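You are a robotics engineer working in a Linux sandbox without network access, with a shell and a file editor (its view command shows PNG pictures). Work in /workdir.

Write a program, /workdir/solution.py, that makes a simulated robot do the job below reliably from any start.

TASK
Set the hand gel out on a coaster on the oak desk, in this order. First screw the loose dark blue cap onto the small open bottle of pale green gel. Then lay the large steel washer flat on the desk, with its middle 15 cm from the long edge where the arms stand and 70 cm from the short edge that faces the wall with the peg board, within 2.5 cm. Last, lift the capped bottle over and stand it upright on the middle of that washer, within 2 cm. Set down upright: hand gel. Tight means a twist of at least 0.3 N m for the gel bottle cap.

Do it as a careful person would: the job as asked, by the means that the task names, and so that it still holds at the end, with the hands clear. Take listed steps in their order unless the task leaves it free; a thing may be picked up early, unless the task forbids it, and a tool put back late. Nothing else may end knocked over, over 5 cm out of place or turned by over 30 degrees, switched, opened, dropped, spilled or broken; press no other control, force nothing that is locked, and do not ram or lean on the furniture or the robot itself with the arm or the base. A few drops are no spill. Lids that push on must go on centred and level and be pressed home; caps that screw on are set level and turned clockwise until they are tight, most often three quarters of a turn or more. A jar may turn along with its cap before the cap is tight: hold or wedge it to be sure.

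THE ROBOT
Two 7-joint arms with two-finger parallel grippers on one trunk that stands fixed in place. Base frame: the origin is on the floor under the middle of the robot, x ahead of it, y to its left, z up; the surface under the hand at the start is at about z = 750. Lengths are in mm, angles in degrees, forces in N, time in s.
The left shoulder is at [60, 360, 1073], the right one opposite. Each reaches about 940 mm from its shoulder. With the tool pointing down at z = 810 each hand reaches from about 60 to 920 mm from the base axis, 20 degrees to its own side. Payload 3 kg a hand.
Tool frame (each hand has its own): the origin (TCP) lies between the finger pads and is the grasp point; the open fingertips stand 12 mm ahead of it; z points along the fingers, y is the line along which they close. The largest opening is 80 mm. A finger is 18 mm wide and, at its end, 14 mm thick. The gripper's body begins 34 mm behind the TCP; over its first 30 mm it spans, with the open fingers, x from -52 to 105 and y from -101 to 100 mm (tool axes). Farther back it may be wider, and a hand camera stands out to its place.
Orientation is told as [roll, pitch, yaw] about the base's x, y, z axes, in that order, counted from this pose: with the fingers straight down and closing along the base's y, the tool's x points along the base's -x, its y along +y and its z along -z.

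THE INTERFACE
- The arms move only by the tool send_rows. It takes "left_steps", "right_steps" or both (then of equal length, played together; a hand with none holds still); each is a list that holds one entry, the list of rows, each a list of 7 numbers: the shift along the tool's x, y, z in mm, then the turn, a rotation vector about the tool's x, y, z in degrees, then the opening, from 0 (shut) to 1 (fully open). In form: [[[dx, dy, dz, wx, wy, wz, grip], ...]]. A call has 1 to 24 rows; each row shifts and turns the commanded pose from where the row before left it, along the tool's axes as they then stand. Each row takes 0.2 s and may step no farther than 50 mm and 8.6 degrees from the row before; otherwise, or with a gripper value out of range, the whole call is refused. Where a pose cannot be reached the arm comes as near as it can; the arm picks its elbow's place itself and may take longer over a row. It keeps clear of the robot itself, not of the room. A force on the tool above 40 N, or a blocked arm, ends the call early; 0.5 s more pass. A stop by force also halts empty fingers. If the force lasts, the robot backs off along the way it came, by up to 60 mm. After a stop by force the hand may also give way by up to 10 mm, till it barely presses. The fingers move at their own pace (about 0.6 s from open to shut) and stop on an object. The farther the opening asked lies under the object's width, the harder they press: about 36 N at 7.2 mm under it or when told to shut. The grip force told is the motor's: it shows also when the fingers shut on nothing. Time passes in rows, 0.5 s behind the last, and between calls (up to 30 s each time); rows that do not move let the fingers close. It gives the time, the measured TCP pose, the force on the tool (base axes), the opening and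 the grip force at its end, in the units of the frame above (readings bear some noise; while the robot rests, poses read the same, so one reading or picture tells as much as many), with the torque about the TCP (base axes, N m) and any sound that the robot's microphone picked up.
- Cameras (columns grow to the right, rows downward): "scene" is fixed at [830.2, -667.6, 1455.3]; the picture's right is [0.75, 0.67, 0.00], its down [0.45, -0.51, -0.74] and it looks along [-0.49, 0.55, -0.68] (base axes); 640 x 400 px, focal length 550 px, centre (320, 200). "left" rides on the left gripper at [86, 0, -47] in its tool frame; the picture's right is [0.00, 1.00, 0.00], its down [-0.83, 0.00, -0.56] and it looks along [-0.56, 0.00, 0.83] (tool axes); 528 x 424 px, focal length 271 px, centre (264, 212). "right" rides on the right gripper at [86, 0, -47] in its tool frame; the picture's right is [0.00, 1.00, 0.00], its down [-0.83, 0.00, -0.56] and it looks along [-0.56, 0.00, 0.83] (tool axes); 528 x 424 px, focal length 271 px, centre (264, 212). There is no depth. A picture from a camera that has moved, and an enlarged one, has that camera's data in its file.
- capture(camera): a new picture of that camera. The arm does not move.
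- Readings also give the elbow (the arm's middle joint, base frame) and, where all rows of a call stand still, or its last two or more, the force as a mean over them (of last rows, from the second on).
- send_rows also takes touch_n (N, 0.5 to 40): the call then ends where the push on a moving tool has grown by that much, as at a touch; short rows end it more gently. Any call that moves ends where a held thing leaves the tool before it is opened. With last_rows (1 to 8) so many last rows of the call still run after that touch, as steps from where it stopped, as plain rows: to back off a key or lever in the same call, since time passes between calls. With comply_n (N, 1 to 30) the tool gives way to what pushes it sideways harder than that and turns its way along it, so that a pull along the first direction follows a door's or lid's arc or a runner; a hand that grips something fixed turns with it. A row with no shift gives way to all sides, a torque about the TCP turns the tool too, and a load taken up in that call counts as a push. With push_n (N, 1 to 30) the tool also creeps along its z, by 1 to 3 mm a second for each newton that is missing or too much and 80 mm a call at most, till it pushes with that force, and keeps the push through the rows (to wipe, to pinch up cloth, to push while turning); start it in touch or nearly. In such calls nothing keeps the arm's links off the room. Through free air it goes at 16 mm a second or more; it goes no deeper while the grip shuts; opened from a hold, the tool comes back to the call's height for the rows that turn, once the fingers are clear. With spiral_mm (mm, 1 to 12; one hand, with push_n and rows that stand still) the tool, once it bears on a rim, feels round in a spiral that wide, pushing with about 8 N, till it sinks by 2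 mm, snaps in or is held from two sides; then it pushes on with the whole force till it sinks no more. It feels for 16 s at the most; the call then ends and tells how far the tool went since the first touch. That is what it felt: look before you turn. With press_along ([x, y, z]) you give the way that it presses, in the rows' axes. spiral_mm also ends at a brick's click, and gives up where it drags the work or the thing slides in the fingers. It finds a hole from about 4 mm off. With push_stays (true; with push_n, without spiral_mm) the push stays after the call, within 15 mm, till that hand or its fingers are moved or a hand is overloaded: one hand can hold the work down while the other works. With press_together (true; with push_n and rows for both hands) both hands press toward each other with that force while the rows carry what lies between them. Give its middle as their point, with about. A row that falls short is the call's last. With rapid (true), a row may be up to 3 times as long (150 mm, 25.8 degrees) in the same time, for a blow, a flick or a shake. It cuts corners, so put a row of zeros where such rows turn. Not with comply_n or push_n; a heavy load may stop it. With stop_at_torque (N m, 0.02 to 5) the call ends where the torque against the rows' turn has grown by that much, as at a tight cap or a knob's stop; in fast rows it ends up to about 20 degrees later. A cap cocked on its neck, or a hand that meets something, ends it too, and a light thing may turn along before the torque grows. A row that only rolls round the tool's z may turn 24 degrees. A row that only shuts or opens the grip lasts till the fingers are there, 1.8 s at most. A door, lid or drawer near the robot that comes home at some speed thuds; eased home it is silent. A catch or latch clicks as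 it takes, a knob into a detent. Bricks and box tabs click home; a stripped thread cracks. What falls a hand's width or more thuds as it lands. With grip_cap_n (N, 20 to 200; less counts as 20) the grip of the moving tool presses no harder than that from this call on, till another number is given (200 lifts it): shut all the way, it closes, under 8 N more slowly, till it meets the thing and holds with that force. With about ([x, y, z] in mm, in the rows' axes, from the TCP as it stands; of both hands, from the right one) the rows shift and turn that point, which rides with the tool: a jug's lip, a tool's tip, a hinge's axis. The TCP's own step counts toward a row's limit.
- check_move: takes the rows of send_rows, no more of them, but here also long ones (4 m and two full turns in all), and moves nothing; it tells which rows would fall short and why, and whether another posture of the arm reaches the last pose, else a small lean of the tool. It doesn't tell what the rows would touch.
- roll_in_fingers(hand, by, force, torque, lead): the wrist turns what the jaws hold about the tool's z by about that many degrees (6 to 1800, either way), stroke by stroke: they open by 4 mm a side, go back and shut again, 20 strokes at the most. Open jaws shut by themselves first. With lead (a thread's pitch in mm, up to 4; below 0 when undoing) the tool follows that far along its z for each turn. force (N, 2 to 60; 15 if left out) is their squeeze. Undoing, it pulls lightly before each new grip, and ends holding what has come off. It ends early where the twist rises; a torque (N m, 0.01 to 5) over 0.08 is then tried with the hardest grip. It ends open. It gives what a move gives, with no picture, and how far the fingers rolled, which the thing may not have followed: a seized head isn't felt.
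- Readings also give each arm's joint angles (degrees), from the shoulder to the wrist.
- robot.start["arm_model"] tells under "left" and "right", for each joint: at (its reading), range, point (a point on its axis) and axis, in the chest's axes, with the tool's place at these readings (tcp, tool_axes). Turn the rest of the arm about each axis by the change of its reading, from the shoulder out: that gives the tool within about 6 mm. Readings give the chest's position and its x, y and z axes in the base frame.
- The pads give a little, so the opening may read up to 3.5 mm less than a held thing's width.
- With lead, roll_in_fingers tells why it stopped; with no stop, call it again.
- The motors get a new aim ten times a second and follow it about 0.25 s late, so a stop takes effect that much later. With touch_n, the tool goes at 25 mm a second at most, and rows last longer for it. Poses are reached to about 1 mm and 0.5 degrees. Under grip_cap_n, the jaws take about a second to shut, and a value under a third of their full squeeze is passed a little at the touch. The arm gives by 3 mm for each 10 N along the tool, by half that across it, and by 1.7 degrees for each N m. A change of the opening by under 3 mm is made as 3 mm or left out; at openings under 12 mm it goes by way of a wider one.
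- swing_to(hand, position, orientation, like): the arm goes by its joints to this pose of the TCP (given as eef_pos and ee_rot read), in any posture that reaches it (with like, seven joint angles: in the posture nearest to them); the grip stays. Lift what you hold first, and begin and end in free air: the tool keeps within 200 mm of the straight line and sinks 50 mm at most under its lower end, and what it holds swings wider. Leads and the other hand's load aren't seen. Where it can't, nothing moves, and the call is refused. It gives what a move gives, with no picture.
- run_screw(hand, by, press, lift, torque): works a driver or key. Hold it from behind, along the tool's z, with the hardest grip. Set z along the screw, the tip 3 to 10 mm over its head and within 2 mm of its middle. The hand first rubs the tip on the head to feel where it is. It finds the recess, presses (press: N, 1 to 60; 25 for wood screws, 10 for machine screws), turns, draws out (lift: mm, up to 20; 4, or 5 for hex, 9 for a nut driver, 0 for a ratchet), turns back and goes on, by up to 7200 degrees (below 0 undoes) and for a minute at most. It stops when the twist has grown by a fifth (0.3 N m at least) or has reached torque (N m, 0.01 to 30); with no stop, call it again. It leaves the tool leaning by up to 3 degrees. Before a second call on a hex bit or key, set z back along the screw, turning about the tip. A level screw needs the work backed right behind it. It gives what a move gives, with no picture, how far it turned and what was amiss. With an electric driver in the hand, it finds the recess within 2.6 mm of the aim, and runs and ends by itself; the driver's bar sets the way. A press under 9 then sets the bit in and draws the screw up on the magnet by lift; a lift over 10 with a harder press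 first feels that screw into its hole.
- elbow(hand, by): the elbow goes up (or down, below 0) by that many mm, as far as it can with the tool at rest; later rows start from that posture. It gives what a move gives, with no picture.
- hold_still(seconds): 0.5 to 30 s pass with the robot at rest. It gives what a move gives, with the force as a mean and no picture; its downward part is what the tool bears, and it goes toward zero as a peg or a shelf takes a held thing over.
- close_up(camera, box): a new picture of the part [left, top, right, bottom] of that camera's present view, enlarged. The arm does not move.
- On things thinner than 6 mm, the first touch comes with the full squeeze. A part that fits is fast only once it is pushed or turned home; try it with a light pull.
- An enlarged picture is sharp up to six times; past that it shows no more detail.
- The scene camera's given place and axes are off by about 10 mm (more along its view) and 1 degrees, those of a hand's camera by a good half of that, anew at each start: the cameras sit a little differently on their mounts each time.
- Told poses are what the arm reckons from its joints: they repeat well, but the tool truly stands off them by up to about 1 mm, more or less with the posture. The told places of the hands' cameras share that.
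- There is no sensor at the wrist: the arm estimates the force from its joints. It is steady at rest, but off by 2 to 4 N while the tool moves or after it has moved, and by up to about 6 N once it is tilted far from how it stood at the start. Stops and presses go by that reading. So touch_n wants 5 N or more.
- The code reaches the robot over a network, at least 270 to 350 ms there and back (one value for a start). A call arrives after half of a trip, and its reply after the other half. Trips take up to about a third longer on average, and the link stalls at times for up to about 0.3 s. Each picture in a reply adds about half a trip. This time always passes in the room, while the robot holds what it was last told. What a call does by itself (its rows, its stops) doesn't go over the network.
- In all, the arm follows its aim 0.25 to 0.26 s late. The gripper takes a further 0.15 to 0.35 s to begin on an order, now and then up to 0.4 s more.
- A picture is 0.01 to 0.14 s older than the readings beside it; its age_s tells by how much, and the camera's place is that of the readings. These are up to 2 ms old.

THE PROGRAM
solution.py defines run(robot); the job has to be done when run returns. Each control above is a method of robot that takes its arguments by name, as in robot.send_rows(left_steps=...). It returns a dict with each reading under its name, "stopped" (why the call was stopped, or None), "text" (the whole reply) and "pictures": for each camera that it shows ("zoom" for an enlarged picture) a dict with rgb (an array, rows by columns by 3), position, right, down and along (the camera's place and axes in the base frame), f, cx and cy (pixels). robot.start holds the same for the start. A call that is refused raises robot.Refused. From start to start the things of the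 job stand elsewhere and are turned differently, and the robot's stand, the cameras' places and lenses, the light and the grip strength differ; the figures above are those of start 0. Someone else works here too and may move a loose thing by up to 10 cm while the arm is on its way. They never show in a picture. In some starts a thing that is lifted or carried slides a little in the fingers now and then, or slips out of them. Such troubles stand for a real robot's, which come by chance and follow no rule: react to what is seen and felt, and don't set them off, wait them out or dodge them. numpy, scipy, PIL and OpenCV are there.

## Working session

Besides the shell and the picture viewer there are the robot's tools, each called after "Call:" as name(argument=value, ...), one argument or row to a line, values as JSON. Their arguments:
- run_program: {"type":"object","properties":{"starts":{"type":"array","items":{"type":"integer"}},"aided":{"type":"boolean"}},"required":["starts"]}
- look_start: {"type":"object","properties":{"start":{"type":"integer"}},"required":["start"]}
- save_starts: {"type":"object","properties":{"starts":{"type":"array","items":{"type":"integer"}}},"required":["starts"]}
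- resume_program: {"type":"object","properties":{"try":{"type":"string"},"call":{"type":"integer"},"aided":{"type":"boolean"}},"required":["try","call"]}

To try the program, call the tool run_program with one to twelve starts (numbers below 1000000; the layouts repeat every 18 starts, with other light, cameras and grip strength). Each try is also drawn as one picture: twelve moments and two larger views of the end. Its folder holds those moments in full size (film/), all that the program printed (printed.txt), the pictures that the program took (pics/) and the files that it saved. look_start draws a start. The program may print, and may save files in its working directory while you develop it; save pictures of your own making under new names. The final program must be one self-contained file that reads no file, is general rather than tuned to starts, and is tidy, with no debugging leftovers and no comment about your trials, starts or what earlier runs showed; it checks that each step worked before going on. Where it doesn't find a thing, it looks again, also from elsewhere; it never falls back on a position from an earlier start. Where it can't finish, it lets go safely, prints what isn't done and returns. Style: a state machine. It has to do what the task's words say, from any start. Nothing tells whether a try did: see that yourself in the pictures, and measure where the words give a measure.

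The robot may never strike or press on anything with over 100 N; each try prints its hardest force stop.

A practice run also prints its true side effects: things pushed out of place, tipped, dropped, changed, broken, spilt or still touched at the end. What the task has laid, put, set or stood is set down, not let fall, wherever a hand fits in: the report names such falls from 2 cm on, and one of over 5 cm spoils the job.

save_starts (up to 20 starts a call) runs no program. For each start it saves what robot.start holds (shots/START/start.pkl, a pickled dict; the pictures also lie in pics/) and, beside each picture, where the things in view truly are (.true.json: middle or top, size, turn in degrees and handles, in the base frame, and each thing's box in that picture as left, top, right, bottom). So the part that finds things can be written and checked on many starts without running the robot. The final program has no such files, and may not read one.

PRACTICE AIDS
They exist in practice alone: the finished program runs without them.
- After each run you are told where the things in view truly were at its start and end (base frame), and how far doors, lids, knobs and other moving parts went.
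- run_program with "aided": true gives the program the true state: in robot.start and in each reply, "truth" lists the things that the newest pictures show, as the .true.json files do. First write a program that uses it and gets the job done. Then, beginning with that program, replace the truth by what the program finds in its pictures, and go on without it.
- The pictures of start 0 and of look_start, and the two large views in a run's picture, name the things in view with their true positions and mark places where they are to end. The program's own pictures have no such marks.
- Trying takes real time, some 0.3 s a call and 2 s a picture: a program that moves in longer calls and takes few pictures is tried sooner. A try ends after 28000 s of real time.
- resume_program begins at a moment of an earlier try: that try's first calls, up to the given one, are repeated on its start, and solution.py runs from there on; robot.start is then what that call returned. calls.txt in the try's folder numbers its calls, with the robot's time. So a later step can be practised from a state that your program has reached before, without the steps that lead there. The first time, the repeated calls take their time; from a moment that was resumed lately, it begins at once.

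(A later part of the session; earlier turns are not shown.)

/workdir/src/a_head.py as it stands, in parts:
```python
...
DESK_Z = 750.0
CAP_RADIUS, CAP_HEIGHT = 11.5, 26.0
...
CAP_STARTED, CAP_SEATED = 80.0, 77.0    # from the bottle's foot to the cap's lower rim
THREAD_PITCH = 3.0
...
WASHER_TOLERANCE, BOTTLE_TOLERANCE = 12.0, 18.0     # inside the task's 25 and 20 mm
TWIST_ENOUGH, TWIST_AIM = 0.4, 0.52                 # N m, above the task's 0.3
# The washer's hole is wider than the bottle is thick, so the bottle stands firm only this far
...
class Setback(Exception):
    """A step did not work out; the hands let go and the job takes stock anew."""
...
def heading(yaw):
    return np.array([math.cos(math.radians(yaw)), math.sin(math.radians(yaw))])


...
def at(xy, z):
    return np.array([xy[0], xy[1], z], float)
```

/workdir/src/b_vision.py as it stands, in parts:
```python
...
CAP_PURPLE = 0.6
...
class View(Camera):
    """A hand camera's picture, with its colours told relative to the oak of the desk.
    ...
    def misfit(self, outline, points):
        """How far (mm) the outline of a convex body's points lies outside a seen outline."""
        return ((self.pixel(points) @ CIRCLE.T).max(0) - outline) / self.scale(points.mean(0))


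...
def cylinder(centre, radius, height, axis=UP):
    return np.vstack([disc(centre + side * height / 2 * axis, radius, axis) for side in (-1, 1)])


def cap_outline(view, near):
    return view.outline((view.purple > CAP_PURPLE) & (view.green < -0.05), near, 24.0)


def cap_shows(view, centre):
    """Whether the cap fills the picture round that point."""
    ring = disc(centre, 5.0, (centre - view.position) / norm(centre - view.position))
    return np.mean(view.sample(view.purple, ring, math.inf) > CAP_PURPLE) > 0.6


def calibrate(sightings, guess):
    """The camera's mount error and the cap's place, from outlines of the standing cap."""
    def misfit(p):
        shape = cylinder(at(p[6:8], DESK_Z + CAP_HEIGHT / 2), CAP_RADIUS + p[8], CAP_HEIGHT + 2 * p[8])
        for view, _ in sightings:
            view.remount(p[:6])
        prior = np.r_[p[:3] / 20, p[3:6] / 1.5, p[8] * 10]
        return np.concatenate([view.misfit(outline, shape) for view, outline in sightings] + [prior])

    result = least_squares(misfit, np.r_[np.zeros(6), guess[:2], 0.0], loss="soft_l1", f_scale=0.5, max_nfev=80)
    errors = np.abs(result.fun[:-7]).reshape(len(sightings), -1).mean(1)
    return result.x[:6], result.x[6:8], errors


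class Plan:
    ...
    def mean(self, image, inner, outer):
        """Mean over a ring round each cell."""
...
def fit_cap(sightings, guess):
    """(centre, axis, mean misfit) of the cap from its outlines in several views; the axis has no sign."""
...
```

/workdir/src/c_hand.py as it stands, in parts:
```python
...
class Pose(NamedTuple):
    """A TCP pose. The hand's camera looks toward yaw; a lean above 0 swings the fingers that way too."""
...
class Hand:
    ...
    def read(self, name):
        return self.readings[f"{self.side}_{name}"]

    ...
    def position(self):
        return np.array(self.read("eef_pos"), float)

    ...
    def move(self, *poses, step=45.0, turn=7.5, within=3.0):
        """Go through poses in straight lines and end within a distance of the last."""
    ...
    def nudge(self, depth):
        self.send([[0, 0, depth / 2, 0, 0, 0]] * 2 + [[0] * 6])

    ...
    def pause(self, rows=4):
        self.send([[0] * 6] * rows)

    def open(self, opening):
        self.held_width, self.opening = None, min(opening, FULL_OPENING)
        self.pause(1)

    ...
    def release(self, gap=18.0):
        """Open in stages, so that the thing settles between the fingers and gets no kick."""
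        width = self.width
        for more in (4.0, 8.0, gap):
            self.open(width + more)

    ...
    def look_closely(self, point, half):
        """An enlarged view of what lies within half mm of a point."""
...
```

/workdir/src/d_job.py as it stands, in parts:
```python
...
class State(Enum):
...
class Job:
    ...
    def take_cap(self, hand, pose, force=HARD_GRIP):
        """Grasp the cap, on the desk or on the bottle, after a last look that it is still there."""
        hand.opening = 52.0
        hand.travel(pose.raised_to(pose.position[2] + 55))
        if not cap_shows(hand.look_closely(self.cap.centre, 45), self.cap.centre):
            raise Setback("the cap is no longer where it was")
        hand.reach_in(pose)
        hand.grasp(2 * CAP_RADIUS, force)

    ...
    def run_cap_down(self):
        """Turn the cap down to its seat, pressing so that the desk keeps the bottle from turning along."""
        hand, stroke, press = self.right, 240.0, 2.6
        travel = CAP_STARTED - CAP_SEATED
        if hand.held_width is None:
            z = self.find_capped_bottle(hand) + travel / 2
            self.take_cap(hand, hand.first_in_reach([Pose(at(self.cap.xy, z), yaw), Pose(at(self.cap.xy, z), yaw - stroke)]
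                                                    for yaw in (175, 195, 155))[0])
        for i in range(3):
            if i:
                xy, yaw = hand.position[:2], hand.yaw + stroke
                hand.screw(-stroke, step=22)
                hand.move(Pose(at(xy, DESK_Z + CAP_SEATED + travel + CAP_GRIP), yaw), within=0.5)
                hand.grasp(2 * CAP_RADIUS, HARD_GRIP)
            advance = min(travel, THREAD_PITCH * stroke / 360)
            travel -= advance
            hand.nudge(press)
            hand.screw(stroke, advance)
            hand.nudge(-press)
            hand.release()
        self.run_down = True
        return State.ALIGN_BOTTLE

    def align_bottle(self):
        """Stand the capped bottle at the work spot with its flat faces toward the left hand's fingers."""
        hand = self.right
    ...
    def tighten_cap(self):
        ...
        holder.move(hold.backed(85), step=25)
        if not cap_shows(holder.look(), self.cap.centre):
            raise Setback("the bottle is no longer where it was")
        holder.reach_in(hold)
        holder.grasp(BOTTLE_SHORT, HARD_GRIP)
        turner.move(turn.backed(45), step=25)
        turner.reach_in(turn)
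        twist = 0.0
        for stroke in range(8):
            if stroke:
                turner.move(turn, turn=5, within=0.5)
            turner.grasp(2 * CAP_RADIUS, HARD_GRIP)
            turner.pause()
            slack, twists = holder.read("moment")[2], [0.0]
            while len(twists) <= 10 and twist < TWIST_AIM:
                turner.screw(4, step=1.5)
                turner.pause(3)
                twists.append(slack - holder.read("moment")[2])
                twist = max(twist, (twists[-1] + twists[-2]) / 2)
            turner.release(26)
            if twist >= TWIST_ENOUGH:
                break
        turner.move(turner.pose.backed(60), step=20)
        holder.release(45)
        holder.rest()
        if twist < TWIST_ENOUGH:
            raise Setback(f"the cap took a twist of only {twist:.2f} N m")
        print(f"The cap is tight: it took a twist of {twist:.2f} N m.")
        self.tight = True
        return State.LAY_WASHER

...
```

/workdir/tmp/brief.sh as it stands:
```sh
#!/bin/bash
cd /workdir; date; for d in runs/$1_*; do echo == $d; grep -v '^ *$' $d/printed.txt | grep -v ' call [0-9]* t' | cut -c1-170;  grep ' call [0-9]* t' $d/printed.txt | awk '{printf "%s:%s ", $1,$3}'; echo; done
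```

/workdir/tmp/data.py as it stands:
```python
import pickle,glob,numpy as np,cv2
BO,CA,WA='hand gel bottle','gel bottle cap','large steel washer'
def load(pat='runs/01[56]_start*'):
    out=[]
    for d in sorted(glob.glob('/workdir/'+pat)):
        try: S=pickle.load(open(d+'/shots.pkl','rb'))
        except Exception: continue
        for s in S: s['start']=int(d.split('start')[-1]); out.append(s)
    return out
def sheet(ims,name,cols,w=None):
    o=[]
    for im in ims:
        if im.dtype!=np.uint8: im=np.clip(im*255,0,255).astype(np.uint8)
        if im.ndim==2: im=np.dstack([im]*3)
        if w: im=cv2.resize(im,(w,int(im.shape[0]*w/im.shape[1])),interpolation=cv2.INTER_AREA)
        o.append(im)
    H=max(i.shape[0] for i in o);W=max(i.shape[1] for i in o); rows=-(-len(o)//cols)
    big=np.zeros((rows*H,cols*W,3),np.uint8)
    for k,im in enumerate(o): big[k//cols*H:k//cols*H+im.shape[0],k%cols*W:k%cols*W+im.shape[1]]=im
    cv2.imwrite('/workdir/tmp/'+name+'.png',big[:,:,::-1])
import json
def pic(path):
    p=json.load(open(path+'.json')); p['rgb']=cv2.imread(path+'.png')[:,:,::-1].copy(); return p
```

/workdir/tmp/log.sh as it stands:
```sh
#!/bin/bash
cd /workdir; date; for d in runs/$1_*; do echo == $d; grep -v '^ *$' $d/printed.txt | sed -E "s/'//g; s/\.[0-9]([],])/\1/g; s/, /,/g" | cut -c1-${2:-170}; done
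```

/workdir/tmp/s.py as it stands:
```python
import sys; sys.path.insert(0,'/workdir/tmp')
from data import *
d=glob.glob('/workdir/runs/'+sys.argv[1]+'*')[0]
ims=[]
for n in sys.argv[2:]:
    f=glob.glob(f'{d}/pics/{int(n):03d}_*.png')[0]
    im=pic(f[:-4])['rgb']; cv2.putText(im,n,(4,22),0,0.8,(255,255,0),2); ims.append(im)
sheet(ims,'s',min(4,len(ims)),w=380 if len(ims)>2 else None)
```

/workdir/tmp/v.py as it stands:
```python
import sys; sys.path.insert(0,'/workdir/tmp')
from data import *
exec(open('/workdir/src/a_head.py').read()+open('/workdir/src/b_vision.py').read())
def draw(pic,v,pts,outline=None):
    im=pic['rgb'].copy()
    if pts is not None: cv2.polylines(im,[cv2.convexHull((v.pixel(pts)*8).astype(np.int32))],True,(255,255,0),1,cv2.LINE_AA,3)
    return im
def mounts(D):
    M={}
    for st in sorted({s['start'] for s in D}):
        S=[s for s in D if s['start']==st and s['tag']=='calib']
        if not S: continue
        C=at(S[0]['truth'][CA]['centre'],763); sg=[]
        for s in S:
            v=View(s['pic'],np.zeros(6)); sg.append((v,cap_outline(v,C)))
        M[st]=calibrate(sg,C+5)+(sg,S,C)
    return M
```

```bash
cd /workdir && tmp/brief.sh 026
```

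```text
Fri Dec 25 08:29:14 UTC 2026
== runs/026_start19
The cap is tight: it took a twist of 0.52 N m.
   stop 251 stopped in row 7 (left hand): the held thing left the tool; the commanded pose is now the measured one
Setback in LAY_WASHER: what the left hand held has slipped.
The washer lies 1 mm from its place; the bottle stands on it, 11 mm from its middle.
The job is done.
mounts [-0.8  0.7 -3.5  0.   0.7  0.2] [ 2.   0.6  6.8 -0.3 -0.1  0.3] goal [490.6 248.5] true [490. 250.]
survey:82 place_open_bottle:103 place_open_bottle:107 fetch_cap:122 start_cap:133 run_cap_down:163 align_bottle:185 align_bottle:192 tighten_cap:235 lay_washer:251 take_stock:264 lay_washer:286 lay_washer:289 stand_bottle:327 check_result:334 
== runs/026_start20
The cap is tight: it took a twist of 0.52 N m.
The washer lies 1 mm from its place; the bottle stands on it, 11 mm from its middle.
The job is done.
mounts [-1.5 -3.9 -2.2 -0.2  0.2  0.3] [-3.1 -5.6 -0.8 -0.5 -0.4 -0.4] goal [540.3 249.4] true [540. 250.]
survey:81 place_open_bottle:106 place_open_bottle:110 fetch_cap:125 start_cap:137 run_cap_down:168 align_bottle:192 align_bottle:199 tighten_cap:245 lay_washer:270 lay_washer:273 stand_bottle:313 check_result:320 
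== runs/026_start21
The cap is tight: it took a twist of 0.50 N m.
The washer lies 0 mm from its place; the bottle stands on it, 10 mm from its middle.
The job is done.
mounts [-2.1  6.3 -0.2  0.6  0.6 -0.6] [ -6.6   6.  -10.4   0.6  -0.    0.1] goal [588.5 149.9] true [590. 150.]
survey:78 place_open_bottle:102 place_open_bottle:106 fetch_cap:120 start_cap:132 run_cap_down:163 align_bottle:186 align_bottle:193 tighten_cap:240 lay_washer:265 lay_washer:268 stand_bottle:303 check_result:310 
== runs/026_start26
The cap is tight: it took a twist of 0.53 N m.
The washer lies 2 mm from its place; the bottle stands on it, 13 mm from its middle.
The job is done.
mounts [-6.8  4.   0.2  0.1  0.1  0.5] [ 1.7  0.4 -0.4 -0.5 -0.  -0.2] goal [541.2 199.2] true [540. 200.]
survey:80 place_open_bottle:106 place_open_bottle:110 fetch_cap:125 start_cap:135 run_cap_down:165 align_bottle:188 align_bottle:195 tighten_cap:235 lay_washer:257 lay_washer:260 stand_bottle:297 check_result:304 
== runs/026_start28
The cap is tight: it took a twist of 0.58 N m.
The washer lies 0 mm from its place; the bottle stands on it, 12 mm from its middle.
The job is done.
mounts [ 0.   4.  10.6 -0.3 -0.1 -0.2] [ 1.4 -4.1  3.5 -0.1  0.3  0.4] goal [490.3 249.8] true [490. 250.]
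survey:83 place_open_bottle:105 place_open_bottle:109 fetch_cap:124 start_cap:136 run_cap_down:169 align_bottle:190 align_bottle:197 tighten_cap:234 lay_washer:270 lay_washer:275 stand_bottle:313 check_result:320 
```

```bash
cd /workdir && grep -rhoi "[^.]*\(thud\|click\|heard\|sound\)[^.]*" runs/0[01]*/printed.txt | sort | uniq -c | sort -rn | head -5; python3 - <<'E'
def rep(a,b,n=1):
    global s
    assert s.count(a)==n,(a,s.count(a)); s=s.replace(a,b)
p='src/b_vision.py'; s=open(p).read()
rep('''def calibrate(sightings''','''def cap_misfit(view, centre, axis):
    """How far, on the mean, the cap's outline lies from that of a cap in this pose; inf if none shows."""
    outline = cap_outline(view, centre)
    if outline is None:
        return math.inf
    return float(np.abs(view.misfit(outline, cylinder(centre, CAP_RADIUS, CAP_HEIGHT, axis))).mean())


def calibrate(sightings''')
open(p,'w').write(s)
p='src/a_head.py'; s=open(p).read()
rep("TWIST_ENOUGH, TWIST_AIM = 0.4, 0.52                 # N m, above the task's 0.3","TWIST_LEAST, TWIST_ENOUGH, TWIST_AIM = 0.35, 0.45, 0.52     # N m, above the task's 0.3")
open(p,'w').write(s)
p='src/d_job.py'; s=open(p).read()
rep("if not cap_shows(hand.look_closely(self.cap.centre, 45), self.cap.centre):","if cap_misfit(hand.look_closely(self.cap.centre, 45), self.cap.centre, self.cap.axis) > 3.0:")
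rep("        if twist < TWIST_ENOUGH:\n            raise","        if twist < TWIST_LEAST:\n            raise")
rep("for stroke in range(8):","for stroke in range(6):")
rep('''        for i in range(3):
            if i:
                xy, yaw = hand.position[:2], hand.yaw + stroke
''','''        before = hand.position[2] - hand.overhang()
        for i in range(3):
            if i:
                hand.release()
                xy, yaw = hand.position[:2], hand.yaw + stroke
''')
rep('''            hand.nudge(-press)
            hand.release()
        self.run_down = True
        return State.ALIGN_BOTTLE
''','''            hand.nudge(-press)
        after = hand.position[2] - hand.overhang()
        hand.release()
        print('rim', before, after)
        self.run_down = after < max(before - THREAD_PITCH / 2, DESK_Z + (CAP_STARTED + CAP_SEATED) / 2)
        return State.ALIGN_BOTTLE if self.run_down else State.RUN_CAP_DOWN
''')
open(p,'w').write(s)
E
cat > src/z_dev.py <<'E'


# ---- dev wrapper
def run(robot):
    import os, builtins
    global print
    out = open('dev.txt', 'w')
    def print(*a): builtins.print(*a, file=out, flush=True)
    T = {}; n = [0]; tw = []
    class P:
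        Refused = robot.Refused; start = robot.start
        def __getattr__(s, k):
            def f(**a):
                o = getattr(robot, k)(**a); n[0] += 1
                for x in o.get('truth') or []: T[x['name']] = x
                if o.get('stopped') and 'as much as was asked' not in o['stopped']: print('   stop', n[0], o['stopped'][:110])
                for l in o['text'].split('\n'):
                    if any(w in l for w in ('heard', 'thud', 'crack', 'sound')): print('   heard', n[0], l[:100])
                if k == 'send_rows' and o['left_grasp_force'] > 5 and o['right_grasp_force'] > 5 and not np.any(np.array(a.get('right_steps', [[[1] * 7]]))[0, :, :6]):
                    tw.append((round(o['left_moment'][2], 2), round(o['right_moment'][2], 2), o['right_grasp_force']))
                return o
            return f
    for x in robot.start.get('truth') or []: T[x['name']] = x
    job = Job(P())
    def tr():
        return ' '.join(f"{k[0]}{np.round(T[k]['centre']).astype(int).tolist()}y{T[k]['yaw']:.0f}t{T[k]['tilt']}" for k in ('hand gel bottle', 'gel bottle cap', 'large steel washer') if k in T)
    for st in State:
        nm = st.name.lower()
        if hasattr(job, nm):
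            def w(f=getattr(job, nm), nm=nm):
                try: return f()
                finally:
                    print(f"{nm} call {n[0]} t{job.left.readings['time_s']:.0f}", {k[0]: np.round(v, 1).tolist() for k, v in job.places.items()}, f"y{job.bottle_yaw:.0f}", '|', tr())
                    if tw: print('tw L', [round(tw[0][0] - t[0], 2) for t in tw], 'grip', tw[0][2]); print('tw R', [round(t[1] - tw[0][1], 2) for t in tw]); tw.clear()
            setattr(job, nm, w)
    inject(job, T)
    job.run()
    print('mounts', job.right.mount.round(1), job.left.mount.round(1), 'goal', None if job.goal is None else job.goal.round(1), 'true', np.array(T['oak desk top']['top'][:2]) + [15, 50] if T else None)
E
cat > src/f_none.py <<'E'
def inject(job, T): pass
E
cat > src/f_drop.py <<'E'
def inject(job, T):
    # practice only: let the cap fall once, at the height at which it is carried
    hand = job.right; real = hand.overhang; done = []
    def overhang():
        if not done:
            done.append(1)
            if int(T['hand gel bottle']['centre'][0] + T['large steel washer']['centre'][0]) % 2:
                hand.move(Pose(hand.position + (-30, 25, 0), hand.yaw))
            else:
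                hand.move(Pose(hand.position + (4, 3, -15), hand.yaw))
            hand.open(50); hand.pause(5)
            raise Setback('injected drop')
        return real()
    hand.overhang = overhang
E
cat > src/f_move.py <<'E'
def inject(job, T):
    # practice only: spoil the belief once after each kind of measurement, as a moved thing would
    rng = np.random.default_rng(int(T['hand gel bottle']['centre'][1]) % 1000); cnt = Counter()
    def d(): return heading(rng.uniform(0, 360)) * rng.uniform(25, 90)
    fo, fc, fw = job.find_open_bottle, job.find_cap, job.find_washer
    def find_open_bottle():
        fo(); cnt['b'] += 1
        if cnt['b'] in (1, 3): s = d(); print('inject bottle', s.round()); job.places['bottle'] = job.places['bottle'] + s
        return job.places['bottle']
    def find_cap(hand=None):
        fc(hand); key = ('c', job.run_down, job.tight); cnt[key] += 1
        if cnt[key] in (1,) or key[1:] == (True, False) and cnt[key] == 4:
            s = d() * (0.4 if not job.started else 1); print('inject cap', s.round()); job.cap = job.cap._replace(centre=job.cap.centre + at(s, 0)); job.places['cap'] = job.cap.xy
            if job.started: job.places['bottle'] = job.cap.xy
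        return job.cap
    def find_washer():
        fw(); cnt['w'] += 1
        if cnt['w'] == 1: s = d(); print('inject washer', s.round()); job.places['washer'] = job.places['washer'] + s
        return job.places['washer']
    job.find_open_bottle, job.find_cap, job.find_washer = find_open_bottle, find_cap, find_washer
E
cat > build.sh <<'E'
#!/bin/bash
# ./build.sh -> final; ./build.sh dev [fault] -> with dev wrapper (log in dev.txt) and src/f_<fault>.py
cd /workdir; cat src/a_head.py src/b_vision.py src/c_hand.py src/d_job.py > solution.py
[ "$1" = dev ] && cat src/z_dev.py src/f_${2:-none}.py >> solution.py
python3 -c "import ast;ast.parse(open('solution.py').read())" && wc -l solution.py
E
sed -i 's/printed.txt/dev.txt/g' tmp/log.sh tmp/brief.sh; ./build.sh dev drop
```

```text
      1 0 heard: thud | stopped in row 8 (right hand): the held thing left the tool; the commanded pose is now the measured one
1434 solution.py
```

Call:
run_program(
  starts=[29,32,33,34],
  aided=true,
)

```text
start 29: the program ran to its end; ended at 669 s after 470 calls; force stops 0; side effects: none; picture: runs/027_start29/film.png
truly, at the start (base frame, mm): hand gel bottle middle [418.0, -74.0, 794.0], turned 129.0 degrees; large steel washer middle [681.0, 10.0, 752.0], turned -129.0 degrees; oak desk top top [475.0, 250.0, 750.0], turned -90.0 degrees; blue press top middle [500.0, -50.0, 774.0], turned to 0.0 degrees (shut 0.0, open 20.0); gel bottle cap middle [500.0, -50.0, 760.0], turned -90.0 degrees; video adapter middle [752.0, -385.0, 759.0], turned 0.0 degrees; rechargeable battery middle [637.0, 479.0, 778.0], turned 95.0 degrees; rechargeable battery middle [673.0, 479.0, 778.0], turned -16.0 degrees; monitor lead plug middle [752.0, -440.0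, 758.0], turned 0.0 degrees; front thumb screw middle [739.0, -460.0, 758.0], turned to 0.0 degrees (shut 0.0, open 720.0); parts scale middle [530.0, -555.0, 759.0], turned -90.0 degrees; test button middle [760.0, 485.0, 786.0], slid to -0.0 (shut 0.0, open 2.0); rechargeable battery middle [637.0, 515.0, 778.0], turned 58.0 degrees; battery tester lid middle [811.0, 485.0, 806.0], turned to -0.0 degrees (shut 0.0, open 125.0); rechargeable battery middle [673.0, 515.0, 778.0], turned -53.0 degrees; audio lead middle [846.0, -253.0, 759.0]
truly, at the end (base frame, mm): hand gel bottle middle [493.0, 291.0, 799.0], turned -167.0 degrees; large steel washer middle [490.0, 301.0, 752.0], turned -129.0 degrees; oak desk top top [475.0, 250.0, 750.0], turned -90.0 degrees; parts scale tare button middle [444.0, -610.0, 769.0], slid to -0.0 (shut 0.0, open 2.0); parts scale middle [530.0, -555.0, 759.0], turned -90.0 degrees; blue press top middle [493.0, 291.0, 854.0], turned to 0.0 degrees (shut 0.0, open 20.0); gel bottle cap middle [493.0, 291.0, 840.0], turned 32.0 degrees; rechargeable battery middle [637.0, 551.0, 778.0], turned 21.0 degrees; rechargeable battery middle [637.0, 515.0, 778.0], turned 58.0 degrees; rechargeable battery middle [637.0, 479.0, 778.0], turned 95.0 degrees; motor switch middle [582.0, -744.0, 791.0], slid to 0.0 (shut 0.0, open 12.0); motor test rig lid middle [612.0, -750.0, 807.0], turned to -0.0 degrees (shut 0.0, open 125.0); rechargeable battery middle [673.0, 551.0, 778.0], turned -90.0 degrees; rechargeable battery middle [673.0, 515.0, 778.0], turned -53.0 degrees; battery rack middle [655.0, 515.0, 761.0], turned -90.0 degrees; rechargeable battery middle [673.0, 479.0, 778.0], turned -16.0 degrees
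truly, parts that move: blue press top turns from 0 (shut) to 20 (open) degrees: 0 at the start, 0 to 0 on the way, 0 at the end; front thumb screw turns from 0 (shut) to 720 (open) degrees: 0 at the start, 0 to 0 on the way, 0 at the end; test button slides from 0 (shut) to 2 (open) mm: -0 at the start, -0 to -0 on the way, -0 at the end; battery tester lid turns from 0 (shut) to 125 (open) degrees: -0 at the start, -0 to -0 on the way, -0 at the end; back thumb screw turns from 0 (shut) to 720 (open) degrees: 0 at the start, 0 to 0 on the way, 0 at the end; parts scale tare button slides from 0 (shut) to 2 (open) mm: -0 at the start, -0 to -0 on the way, -0 at the end; battery charger lid turns from 0 (shut) to 125 (open) degrees: -0 at the start, -0 to -0 on the way, -0 at the end; heat dial turns from -135 (shut) to 135 (open) degrees: -135 at the start, -135 to -135 on the way, -135 at the end

start 32: the program ran to its end; ended at 571 s after 380 calls; force stops 0; side effects: none; picture: runs/027_start32/film.png
truly, at the start (base frame, mm): hand gel bottle middle [430.0, -98.0, 794.0], turned 33.0 degrees; large steel washer middle [706.0, 119.0, 752.0], turned -23.0 degrees; oak desk top top [475.0, 200.0, 750.0], turned -90.0 degrees; rechargeable battery middle [637.0, 429.0, 778.0], turned 95.0 degrees; rechargeable battery middle [673.0, 429.0, 778.0], turned -16.0 degrees; rechargeable battery middle [637.0, 465.0, 778.0], turned 58.0 degrees; rechargeable battery middle [673.0, 465.0, 778.0], turned -53.0 degrees; rechargeable battery middle [637.0, 501.0, 778.0], turned 21.0 degrees; battery rack middle [655.0, 465.0, 761.0], turned -90.0 degrees; rechargeable battery middle [673.0, 501.0, 778.0], turned -90.0 degrees; test button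 middle [760.0, 435.0, 786.0], slid to -0.0 (shut 0.0, open 2.0); battery tester lid middle [811.0, 435.0, 806.0], turned to -0.0 degrees (shut 0.0, open 125.0); battery tester middle [792.0, 435.0, 779.0], turned -90.0 degrees; blue press top middle [500.0, -100.0, 774.0], turned to 0.0 degrees (shut 0.0, open 20.0); gel bottle cap middle [500.0, -100.0, 760.0], turned -90.0 degrees; video adapter middle [752.0, -436.0, 759.0], turned 0.0 degrees
truly, at the end (base frame, mm): hand gel bottle middle [494.0, 241.0, 799.0], turned -165.0 degrees; large steel washer middle [491.0, 250.0, 752.0], turned -23.0 degrees; oak desk top top [475.0, 200.0, 750.0], turned -90.0 degrees; parts scale tare button middle [444.0, -660.0, 769.0], slid to -0.0 (shut 0.0, open 2.0); parts scale middle [530.0, -605.0, 759.0], turned -90.0 degrees; rechargeable battery middle [637.0, 501.0, 778.0], turned 21.0 degrees; rechargeable battery middle [637.0, 465.0, 778.0], turned 58.0 degrees; blue press top middle [494.0, 241.0, 854.0], turned to 0.0 degrees (shut 0.0, open 20.0); gel bottle cap middle [494.0, 241.0, 840.0], turned -14.0 degrees; rechargeable battery middle [637.0, 429.0, 778.0], turned 95.0 degrees; rechargeable battery middle [673.0, 501.0, 778.0], turned -90.0 degrees; circuit board middle [655.0, 645.0, 757.0], turned -90.0 degrees; rechargeable battery middle [673.0, 465.0, 778.0], turned -53.0 degrees; battery rack middle [655.0, 465.0, 761.0], turned -90.0 degrees; rechargeable battery middle [673.0, 429.0, 778.0], turned -16.0 degrees; motor switch middle [582.0, -794.0, 791.0], slid to 0.0 (shut 0.0, open 12.0)
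truly, parts that move: test button slides from 0 (shut) to 2 (open) mm: -0 at the start, -0 to -0 on the way, -0 at the end; battery tester lid turns from 0 (shut) to 125 (open) degrees: -0 at the start, -0 to -0 on the way, -0 at the end; blue press top turns from 0 (shut) to 20 (open) degrees: 0 at the start, 0 to 0 on the way, 0 at the end; front thumb screw turns from 0 (shut) to 720 (open) degrees: 0 at the start, 0 to 0 on the way, 0 at the end; parts scale tare button slides from 0 (shut) to 2 (open) mm: -0 at the start, -0 to -0 on the way, -0 at the end; heat dial turns from -135 (shut) to 135 (open) degrees: -135 at the start, -135 to -135 on the way, -135 at the end; soldering station button slides from 0 (shut) to 2 (open) mm: -0 at the start, -0 to -0 on the way, -0 at the end; battery charger lid turns from 0 (shut) to 125 (open) degrees: -0 at the start, -0 to -0 on the way, -0 at the end

start 33: the program ran to its end; ended at 835 s after 536 calls; force stops 0; side effects: none; picture: runs/027_start33/film.png
truly, at the start (base frame, mm): hand gel bottle middle [563.0, -287.0, 794.0], turned 86.0 degrees; large steel washer middle [820.0, -133.0, 752.0], turned 146.0 degrees; oak desk top top [475.0, 150.0, 750.0], turned -90.0 degrees; blue press top middle [500.0, -150.0, 774.0], turned to 0.0 degrees (shut 0.0, open 20.0); gel bottle cap middle [500.0, -150.0, 760.0], turned -90.0 degrees; rechargeable battery middle [637.0, 379.0, 778.0], turned 95.0 degrees; rechargeable battery middle [673.0, 379.0, 778.0], turned -16.0 degrees; rechargeable battery middle [637.0, 415.0, 778.0], turned 58.0 degrees; rechargeable battery middle [673.0, 415.0, 778.0], turned -53.0 degrees; parts scale middle [530.0, -655.0, 759.0], turned -90.0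 degrees; battery rack middle [655.0, 415.0, 761.0], turned -90.0 degrees; video adapter middle [752.0, -485.0, 759.0], turned 0.0 degrees; rechargeable battery middle [637.0, 451.0, 778.0], turned 21.0 degrees; test button middle [760.0, 385.0, 786.0], slid to -0.0 (shut 0.0, open 2.0)
truly, at the end (base frame, mm): hand gel bottle middle [495.0, 190.0, 799.0], turned 16.0 degrees; large steel washer middle [491.0, 201.0, 752.0], turned 144.0 degrees; oak desk top top [475.0, 150.0, 750.0], turned -90.0 degrees; parts scale middle [530.0, -655.0, 759.0], turned -90.0 degrees; parts scale tare button middle [444.0, -710.0, 769.0], slid to -0.0 (shut 0.0, open 2.0); rechargeable battery middle [637.0, 451.0, 778.0], turned 21.0 degrees; rechargeable battery middle [637.0, 415.0, 778.0], turned 58.0 degrees; circuit board middle [655.0, 595.0, 757.0], turned -90.0 degrees; rechargeable battery middle [673.0, 451.0, 778.0], turned -90.0 degrees; rechargeable battery middle [637.0, 379.0, 778.0], turned 95.0 degrees; rechargeable battery middle [673.0, 415.0, 778.0], turned -53.0 degrees; battery rack middle [655.0, 415.0, 761.0], turned -90.0 degrees
truly, parts that move: blue press top turns from 0 (shut) to 20 (open) degrees: 0 at the start, 0 to 0 on the way, 0 at the end; test button slides from 0 (shut) to 2 (open) mm: -0 at the start, -0 to -0 on the way, -0 at the end; battery tester lid turns from 0 (shut) to 125 (open) degrees: -0 at the start, -0 to -0 on the way, -0 at the end; heat dial turns from -135 (shut) to 135 (open) degrees: -135 at the start, -135 to -135 on the way, -135 at the end; front thumb screw turns from 0 (shut) to 720 (open) degrees: 0 at the start, 0 to 0 on the way, 0 at the end; back thumb screw turns from 0 (shut) to 720 (open) degrees: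 0 at the start, 0 to 0 on the way, 0 at the end; microphone clip turns from 0 (shut) to 18 (open) degrees: -0 at the start, -0 to -0 on the way, -0 at the end; parts scale tare button slides from 0 (shut) to 2 (open) mm: -0 at the start, -0 to -0 on the way, -0 at the end

start 34: the program ran to its end; ended at 634 s after 421 calls; force stops 0; side effects: none; picture: runs/027_start34/film.png
truly, at the start (base frame, mm): hand gel bottle middle [481.0, -36.0, 794.0], turned 151.0 degrees; large steel washer middle [617.0, 87.0, 752.0], turned 4.0 degrees; oak desk top top [425.0, 200.0, 750.0], turned -90.0 degrees; rechargeable battery middle [587.0, 429.0, 778.0], turned 95.0 degrees; rechargeable battery middle [623.0, 429.0, 778.0], turned -16.0 degrees; rechargeable battery middle [587.0, 465.0, 778.0], turned 58.0 degrees; rechargeable battery middle [623.0, 465.0, 778.0], turned -53.0 degrees; test button middle [710.0, 435.0, 786.0], slid to -0.0 (shut 0.0, open 2.0); battery rack middle [605.0, 465.0, 761.0], turned -90.0 degrees; rechargeable battery middle [587.0, 501.0, 778.0], turned 21.0 degrees; battery tester lid middle [761.0, 435.0, 806.0], turned to -0.0 degrees (shut 0.0, open 125.0); rechargeable battery middle [623.0, 501.0, 778.0], turned -90.0 degrees; battery tester middle [742.0, 435.0, 779.0], turned -90.0 degrees; blue press top middle [450.0, -100.0, 774.0], turned to 0.0 degrees (shut 0.0, open 20.0); gel bottle cap middle [450.0, -100.0, 760.0], turned -90.0 degrees; small usb plug middle [778.0, -183.0, 753.0], turned -58.0 degrees
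truly, at the end (base frame, mm): hand gel bottle middle [445.0, 240.0, 799.0], turned -158.0 degrees; large steel washer middle [440.0, 249.0, 752.0], turned 5.0 degrees; oak desk top top [425.0, 200.0, 750.0], turned -90.0 degrees; parts scale middle [480.0, -605.0, 759.0], turned -90.0 degrees; parts scale tare button middle [394.0, -660.0, 769.0], slid to -0.0 (shut 0.0, open 2.0); rechargeable battery middle [587.0, 501.0, 778.0], turned 21.0 degrees; rechargeable battery middle [587.0, 465.0, 778.0], turned 58.0 degrees; rechargeable battery middle [587.0, 429.0, 778.0], turned 95.0 degrees; rechargeable battery middle [623.0, 501.0, 778.0], turned -90.0 degrees; rechargeable battery middle [623.0, 465.0, 778.0], turned -53.0 degrees; blue press top middle [445.0, 241.0, 854.0], turned to 0.0 degrees (shut 0.0, open 20.0); battery rack middle [605.0, 465.0, 761.0], turned -90.0 degrees; gel bottle cap middle [445.0, 241.0, 840.0], turned 82.0 degrees; rechargeable battery middle [623.0, 429.0, 778.0], turned -16.0 degrees; motor switch middle [532.0, -794.0, 791.0], slid to 0.0 (shut 0.0, open 12.0); motor test rig lid middle [561.0, -800.0, 807.0], turned to -0.0 degrees (shut 0.0, open 125.0)
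truly, parts that move: test button slides from 0 (shut) to 2 (open) mm: -0 at the start, -0 to -0 on the way, -0 at the end; battery tester lid turns from 0 (shut) to 125 (open) degrees: -0 at the start, -0 to -0 on the way, -0 at the end; blue press top turns from 0 (shut) to 20 (open) degrees: 0 at the start, 0 to 0 on the way, 0 at the end; heat dial turns from -135 (shut) to 135 (open) degrees: -135 at the start, -135 to -135 on the way, -135 at the end; front thumb screw turns from 0 (shut) to 720 (open) degrees: 0 at the start, 0 to 0 on the way, 0 at the end; back thumb screw turns from 0 (shut) to 720 (open) degrees: 0 at the start, 0 to 0 on the way, 0 at the end; microphone clip turns from 0 (shut) to 18 (open) degrees: -0 at the start, -0 to -0 on the way, -0 at the end; motor test rig lid turns from 0 (shut) to 125 (open) degrees: -0 at the start, -0 to -0 on the way, -0 at the end
```

```bash
cd /workdir && tmp/brief.sh 027
```

```text
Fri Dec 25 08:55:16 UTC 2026
== runs/027_start29
Setback in START_CAP: injected drop.
rim 830.15 827.65
The cap is tight: it took a twist of 0.55 N m.
tw L [0.0, -0.01, 0.08, 0.12, 0.32, 0.41, 0.52, 0.56] grip 38.6
tw R [0.0, -0.01, 0.09, 0.14, 0.27, 0.29, 0.36, 0.42]
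The washer lies 1 mm from its place; the bottle stands on it, 9 mm from its middle.
The job is done.
mounts [  2.5   1.8 -10.8   0.7  -0.1  -0.2] [-3.9 -2.3 -2.9  0.1  0.1  0.1] goal [489.2 301.2] true [490. 300.]
survey:81 place_open_bottle:106 place_open_bottle:110 fetch_cap:125 start_cap:131 take_stock:154 place_open_bottle:174 place_open_bottle:178 fetch_cap:185 set_upright:206 take_stock:213 place_open_bottle:233 place_open_bottle:237 fetch_cap:252 start_cap:265 run_cap_down:300 align_bottle:319 align_bottle:326 tighten_cap:365 lay_washer:392 lay_washer:395 stand_bottle:425 lay_washer:428 stand_bottle:461 check_result:468 
== runs/027_start32
   heard 132 heard: thud
Setback in START_CAP: injected drop.
rim 831.55 828.4
The cap is tight: it took a twist of 0.57 N m.
tw L [0.0, 0.01, 0.2, 0.34, 0.4, 0.51, 0.65] grip 35.8
tw R [0.0, -0.01, 0.14, 0.18, 0.34, 0.43, 0.46]
The washer lies 1 mm from its place; the bottle stands on it, 10 mm from its middle.
The job is done.
mounts [-4.7  5.5  0.4  0.1  0.6 -0.1] [ 1.8  1.9 -5.2 -0.2  0.5 -0.1] goal [490.5 250.5] true [490. 250.]
survey:81 place_open_bottle:107 place_open_bottle:111 fetch_cap:126 start_cap:133 take_stock:146 place_open_bottle:168 place_open_bottle:172 fetch_cap:187 start_cap:206 run_cap_down:239 align_bottle:261 align_bottle:268 tighten_cap:306 lay_washer:330 lay_washer:333 stand_bottle:371 check_result:378 
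== runs/027_start33
Setback in START_CAP: injected drop.
rim 830.8 826.95
The cap is tight: it took a twist of 0.57 N m.
tw L [0.0, 0.0, 0.23, 0.32, 0.23, 0.42, 0.45, 0.46, 0.57, 0.44, 0.59, 0.54] grip 35.1
tw R [0.0, -0.01, 0.35, 0.39, 0.51, 0.48, 0.52, 0.6, 0.63, 0.68, 0.72, 0.62]
   stop 472 stopped in row 17 (right hand): the held thing left the tool; the commanded pose is now the measured one
Setback in LAY_WASHER: what the right hand held has slipped.
The washer lies 2 mm from its place; the bottle stands on it, 12 mm from its middle.
The job is done.
mounts [ 3.4 -1.   4.6 -0.1  0.4  0.2] [ 1.  -4.1  6.4  0.2  0.2 -1. ] goal [489.5 200.9] true [490. 200.]
survey:79 place_open_bottle:101 place_open_bottle:105 fetch_cap:120 start_cap:127 take_stock:225 place_open_bottle:245 place_open_bottle:249 fetch_cap:256 set_upright:277 take_stock:284 place_open_bottle:304 place_open_bottle:308 fetch_cap:323 start_cap:336 run_cap_down:367 align_bottle:386 align_bottle:393 tighten_cap:442 lay_washer:472 take_stock:486 lay_washer:490 stand_bottle:527 check_result:534 
== runs/027_start34
   heard 123 heard: thud
Setback in START_CAP: injected drop.
rim 829.5 826.6
The cap is tight: it took a twist of 0.56 N m.
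tw L [0.0, -0.01, 0.03, 0.08, 0.16, 0.24, 0.26, 0.33, 0.25, 0.33, 0.35, 0.42, -0.03, -0.04, 0.52, 0.53] grip 32.3
tw R [0.0, -0.01, 0.25, 0.33, 0.32, 0.33, 0.36, 0.43, 0.43, 0.36, 0.46, 0.83, -0.03, -0.03, 0.61, 0.6]
The washer lies 1 mm from its place; the bottle stands on it, 10 mm from its middle.
The job is done.
mounts [-1.5  3.1 -2.1  0.1  1.   0.3] [-7.8 -4.2 -6.6  0.2  0.2 -0.4] goal [441.5 249.2] true [440. 250.]
survey:80 place_open_bottle:100 place_open_bottle:104 fetch_cap:117 start_cap:124 take_stock:148 place_open_bottle:152 fetch_cap:159 set_upright:179 take_stock:189 place_open_bottle:193 fetch_cap:208 start_cap:227 run_cap_down:262 align_bottle:281 align_bottle:288 tighten_cap:347 lay_washer:369 lay_washer:372 stand_bottle:409 check_result:419 
```

```bash
cd /workdir && tmp/log.sh 027 150 | grep -E "==|take_stock|set_upright|start_cap"; ls runs/027_start33/pics/*.png | xargs -n1 basename | awk -F_ '$1>140 && $1<270' | tr '\n' ' '
```

```text
== runs/027_start29
start_cap call 131 t165 {c: [499,-50],b: [599,-165],w: [679,13]} y62 | h[599,-165,794]y-117t0 g[677,-121,762]y117t90 l[681,10,752]y-129t0
take_stock call 154 t195 {c: [674,-122],b: [599,-165],w: [679,13]} y62 | h[599,-165,794]y-117t0 g[677,-121,762]y117t90 l[681,10,752]y-129t0
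set_upright call 206 t281 {c: [580,-390],b: [540,-204],w: [679,13]} y126 | h[540,-204,794]y-56t0 g[589,-389,760]y14t0 l[681,10,752]y-129t0
take_stock call 213 t287 {c: [588,-389],b: [540,-204],w: [679,13]} y126 | h[540,-204,794]y-56t0 g[589,-389,760]y14t0 l[681,10,752]y-129t0
start_cap call 265 t358 {c: [600,-165],b: [600,-165],w: [679,13]} y122 | h[600,-166,795]y-58t0 g[600,-165,840]y-137t0 l[681,10,752]y-129t0
== runs/027_start32
start_cap call 133 t177 {c: [500,-100],b: [601,-165],w: [704,122]} y84 | h[601,-165,794]y83t0 g[572,-140,760]y88t0 l[706,119,752]y-23t0
take_stock call 146 t195 {c: [572,-140],b: [601,-165],w: [704,122]} y84 | h[601,-165,794]y83t0 g[572,-140,760]y88t0 l[706,119,752]y-23t0
start_cap call 206 t279 {c: [650,-215],b: [650,-215],w: [704,122]} y46 | h[651,-215,795]y45t0 g[651,-215,840]y-83t0 l[706,119,752]y-23t0
== runs/027_start33
start_cap call 127 t183 {c: [499,-149],b: [609,-165],w: [821,-130]} y158 | h[610,-166,794]y158t0 g[643,-151,762]y176t90 l[820,-133,752]y146t0
take_stock call 225 t333 {c: [643,-147],b: [609,-165],w: [821,-130]} y158 | h[610,-166,794]y158t0 g[643,-151,762]y176t90 l[820,-133,752]y146t0
set_upright call 277 t423 {c: [570,-350],b: [490,-174],w: [821,-130]} y91 | h[490,-175,794]y91t0 g[577,-350,760]y-134t0 l[820,-133,752]y146t0
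take_stock call 284 t430 {c: [576,-349],b: [490,-174],w: [821,-130]} y91 | h[490,-175,794]y91t0 g[577,-350,760]y-134t0 l[820,-133,752]y146t0
start_cap call 336 t509 {c: [598,-164],b: [598,-164],w: [821,-130]} y96 | h[599,-165,795]y95t0 g[599,-166,840]y137t0 l[820,-133,752]y146t0
take_stock call 486 t751 {c: [599,-165],b: [599,-165],w: [490,202]} y91 | h[600,-166,794]y88t0 g[600,-166,836]y42t0 l[491,201,752]y144t0
== runs/027_start34
start_cap call 124 t171 {c: [450,-99],b: [599,-166],w: [616,86]} y43 | h[599,-166,794]y-137t0 g[680,-20,762]y152t90 l[617,87,752]y4t0
take_stock call 148 t203 {c: [679,-22],b: [599,-166],w: [616,86]} y43 | h[599,-166,794]y-137t0 g[680,-20,762]y152t90 l[617,87,752]y4t0
set_upright call 179 t256 {c: [520,-340],b: [599,-165],w: [616,86]} y44 | h[599,-166,794]y-137t0 g[530,-350,760]y-33t0 l[617,87,752]y4t0
take_stock call 189 t265 {c: [531,-350],b: [599,-165],w: [616,86]} y44 | h[599,-166,794]y-137t0 g[530,-350,760]y-33t0 l[617,87,752]y4t0
start_cap call 227 t316 {c: [599,-166],b: [599,-166],w: [616,86]} y44 | h[599,-167,795]y-137t0 g[599,-167,840]y-167t0 l[617,87,752]y4t0
147_right.png 163_right.png 166_right.png 169_right.png 173_right.png 174_zoom.png 177_zoom.png 180_zoom.png 184_zoom.png 187_zoom.png 190_zoom.png 195_right.png 198_right.png 199_zoom.png 202_zoom.png 205_zoom.png 209_zoom.png 212_zoom.png 216_zoom.png 222_left.png 227_right.png 228_zoom.png 231_zoom.png 234_zoom.png 238_zoom.png 241_zoom.png 244_zoom.png 247_left.png 252_right.png 253_zoom.png 256_zoom.png 259_zoom.png 262_right.png 263_zoom.png 267_right.png 
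```

```bash
cd /workdir && python3 tmp/s.py 027_start33 173 174 177 180 184 187 190 259
```

```text
(no output)
```

View /workdir/tmp/s.png

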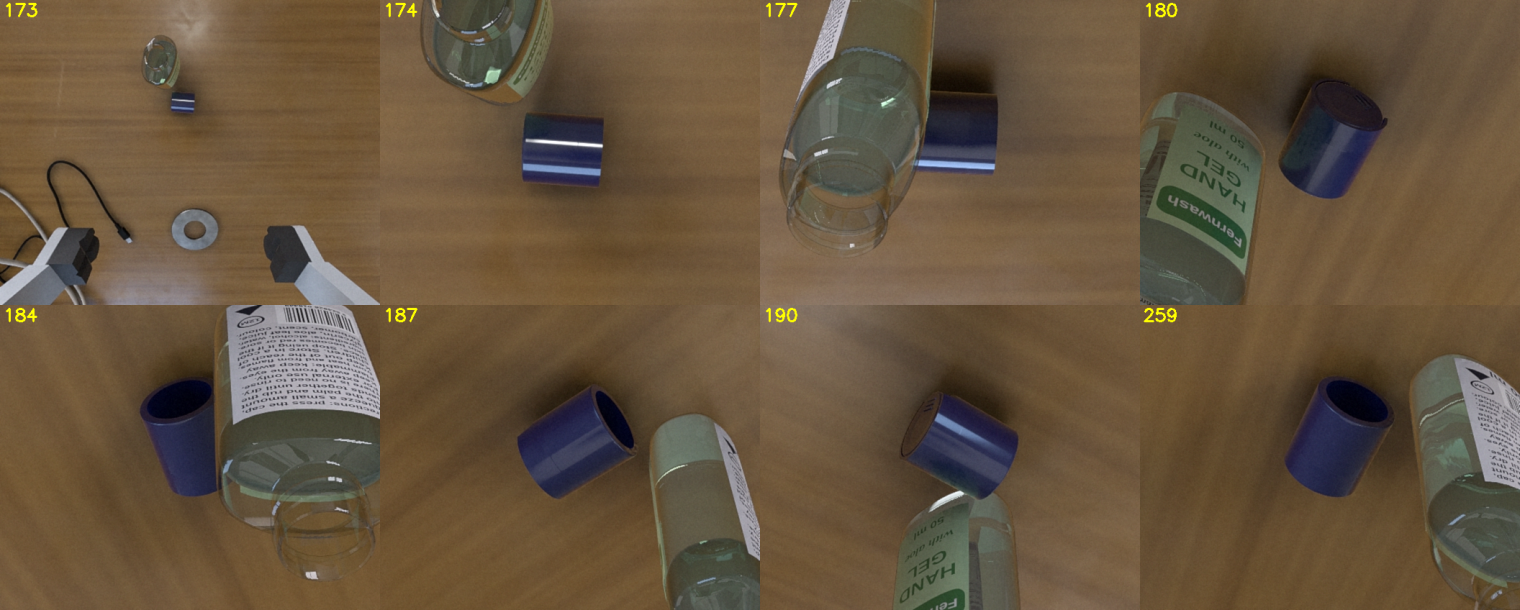

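```bash
cd /workdir/tmp && cat > v8.py <<'E'
from v import *
mt=np.array([3.4,-1,4.6,-0.1,0.4,0.2]); C=np.array([643,-150.,762])
ims=[];V={}
for n in (174,180,187,190,253,259):
    p=pic(f'/workdir/runs/027_start33/pics/{n}_zoom'); v=View(p,mt); o=cap_outline(v,C); V[n]=(v,o)
    m=((v.purple > CAP_PURPLE) & (v.green < -0.05)); im=p['rgb'].copy(); im[m]=(255,255,0); ims.append(im)
for n in (180,187,190,259):
    for a in (174,253):
        c,ax,mf=fit_cap([V[a],V[n]],C); print(a,n,c.round(1),ax.round(2),round(mf,2))
sheet(ims,'s',6,w=250)
E
python3 v8.py
```

```text
174 180 [ 642.  -146.4  763.3] [-0.03 -0.18  0.98] 1.2
253 180 [ 641.7 -146.7  763.8] [-0.03  0.16  0.99] 1.48
174 187 [ 641.7 -147.3  761.2] [-0.01  0.27  0.96] 1.53
253 187 [ 641.8 -147.   760.8] [0.01 0.27 0.96] 1.48
174 190 [ 642.2 -148.2  760.4] [-0.05  0.25  0.97] 1.54
253 190 [ 642.6 -147.8  761.3] [-0.01  0.23  0.97] 1.55
174 259 [ 642.3 -147.6  762.2] [0.   0.28 0.96] 1.27
253 259 [ 642.4 -147.3  761.8] [0.01 0.27 0.96] 1.2
```

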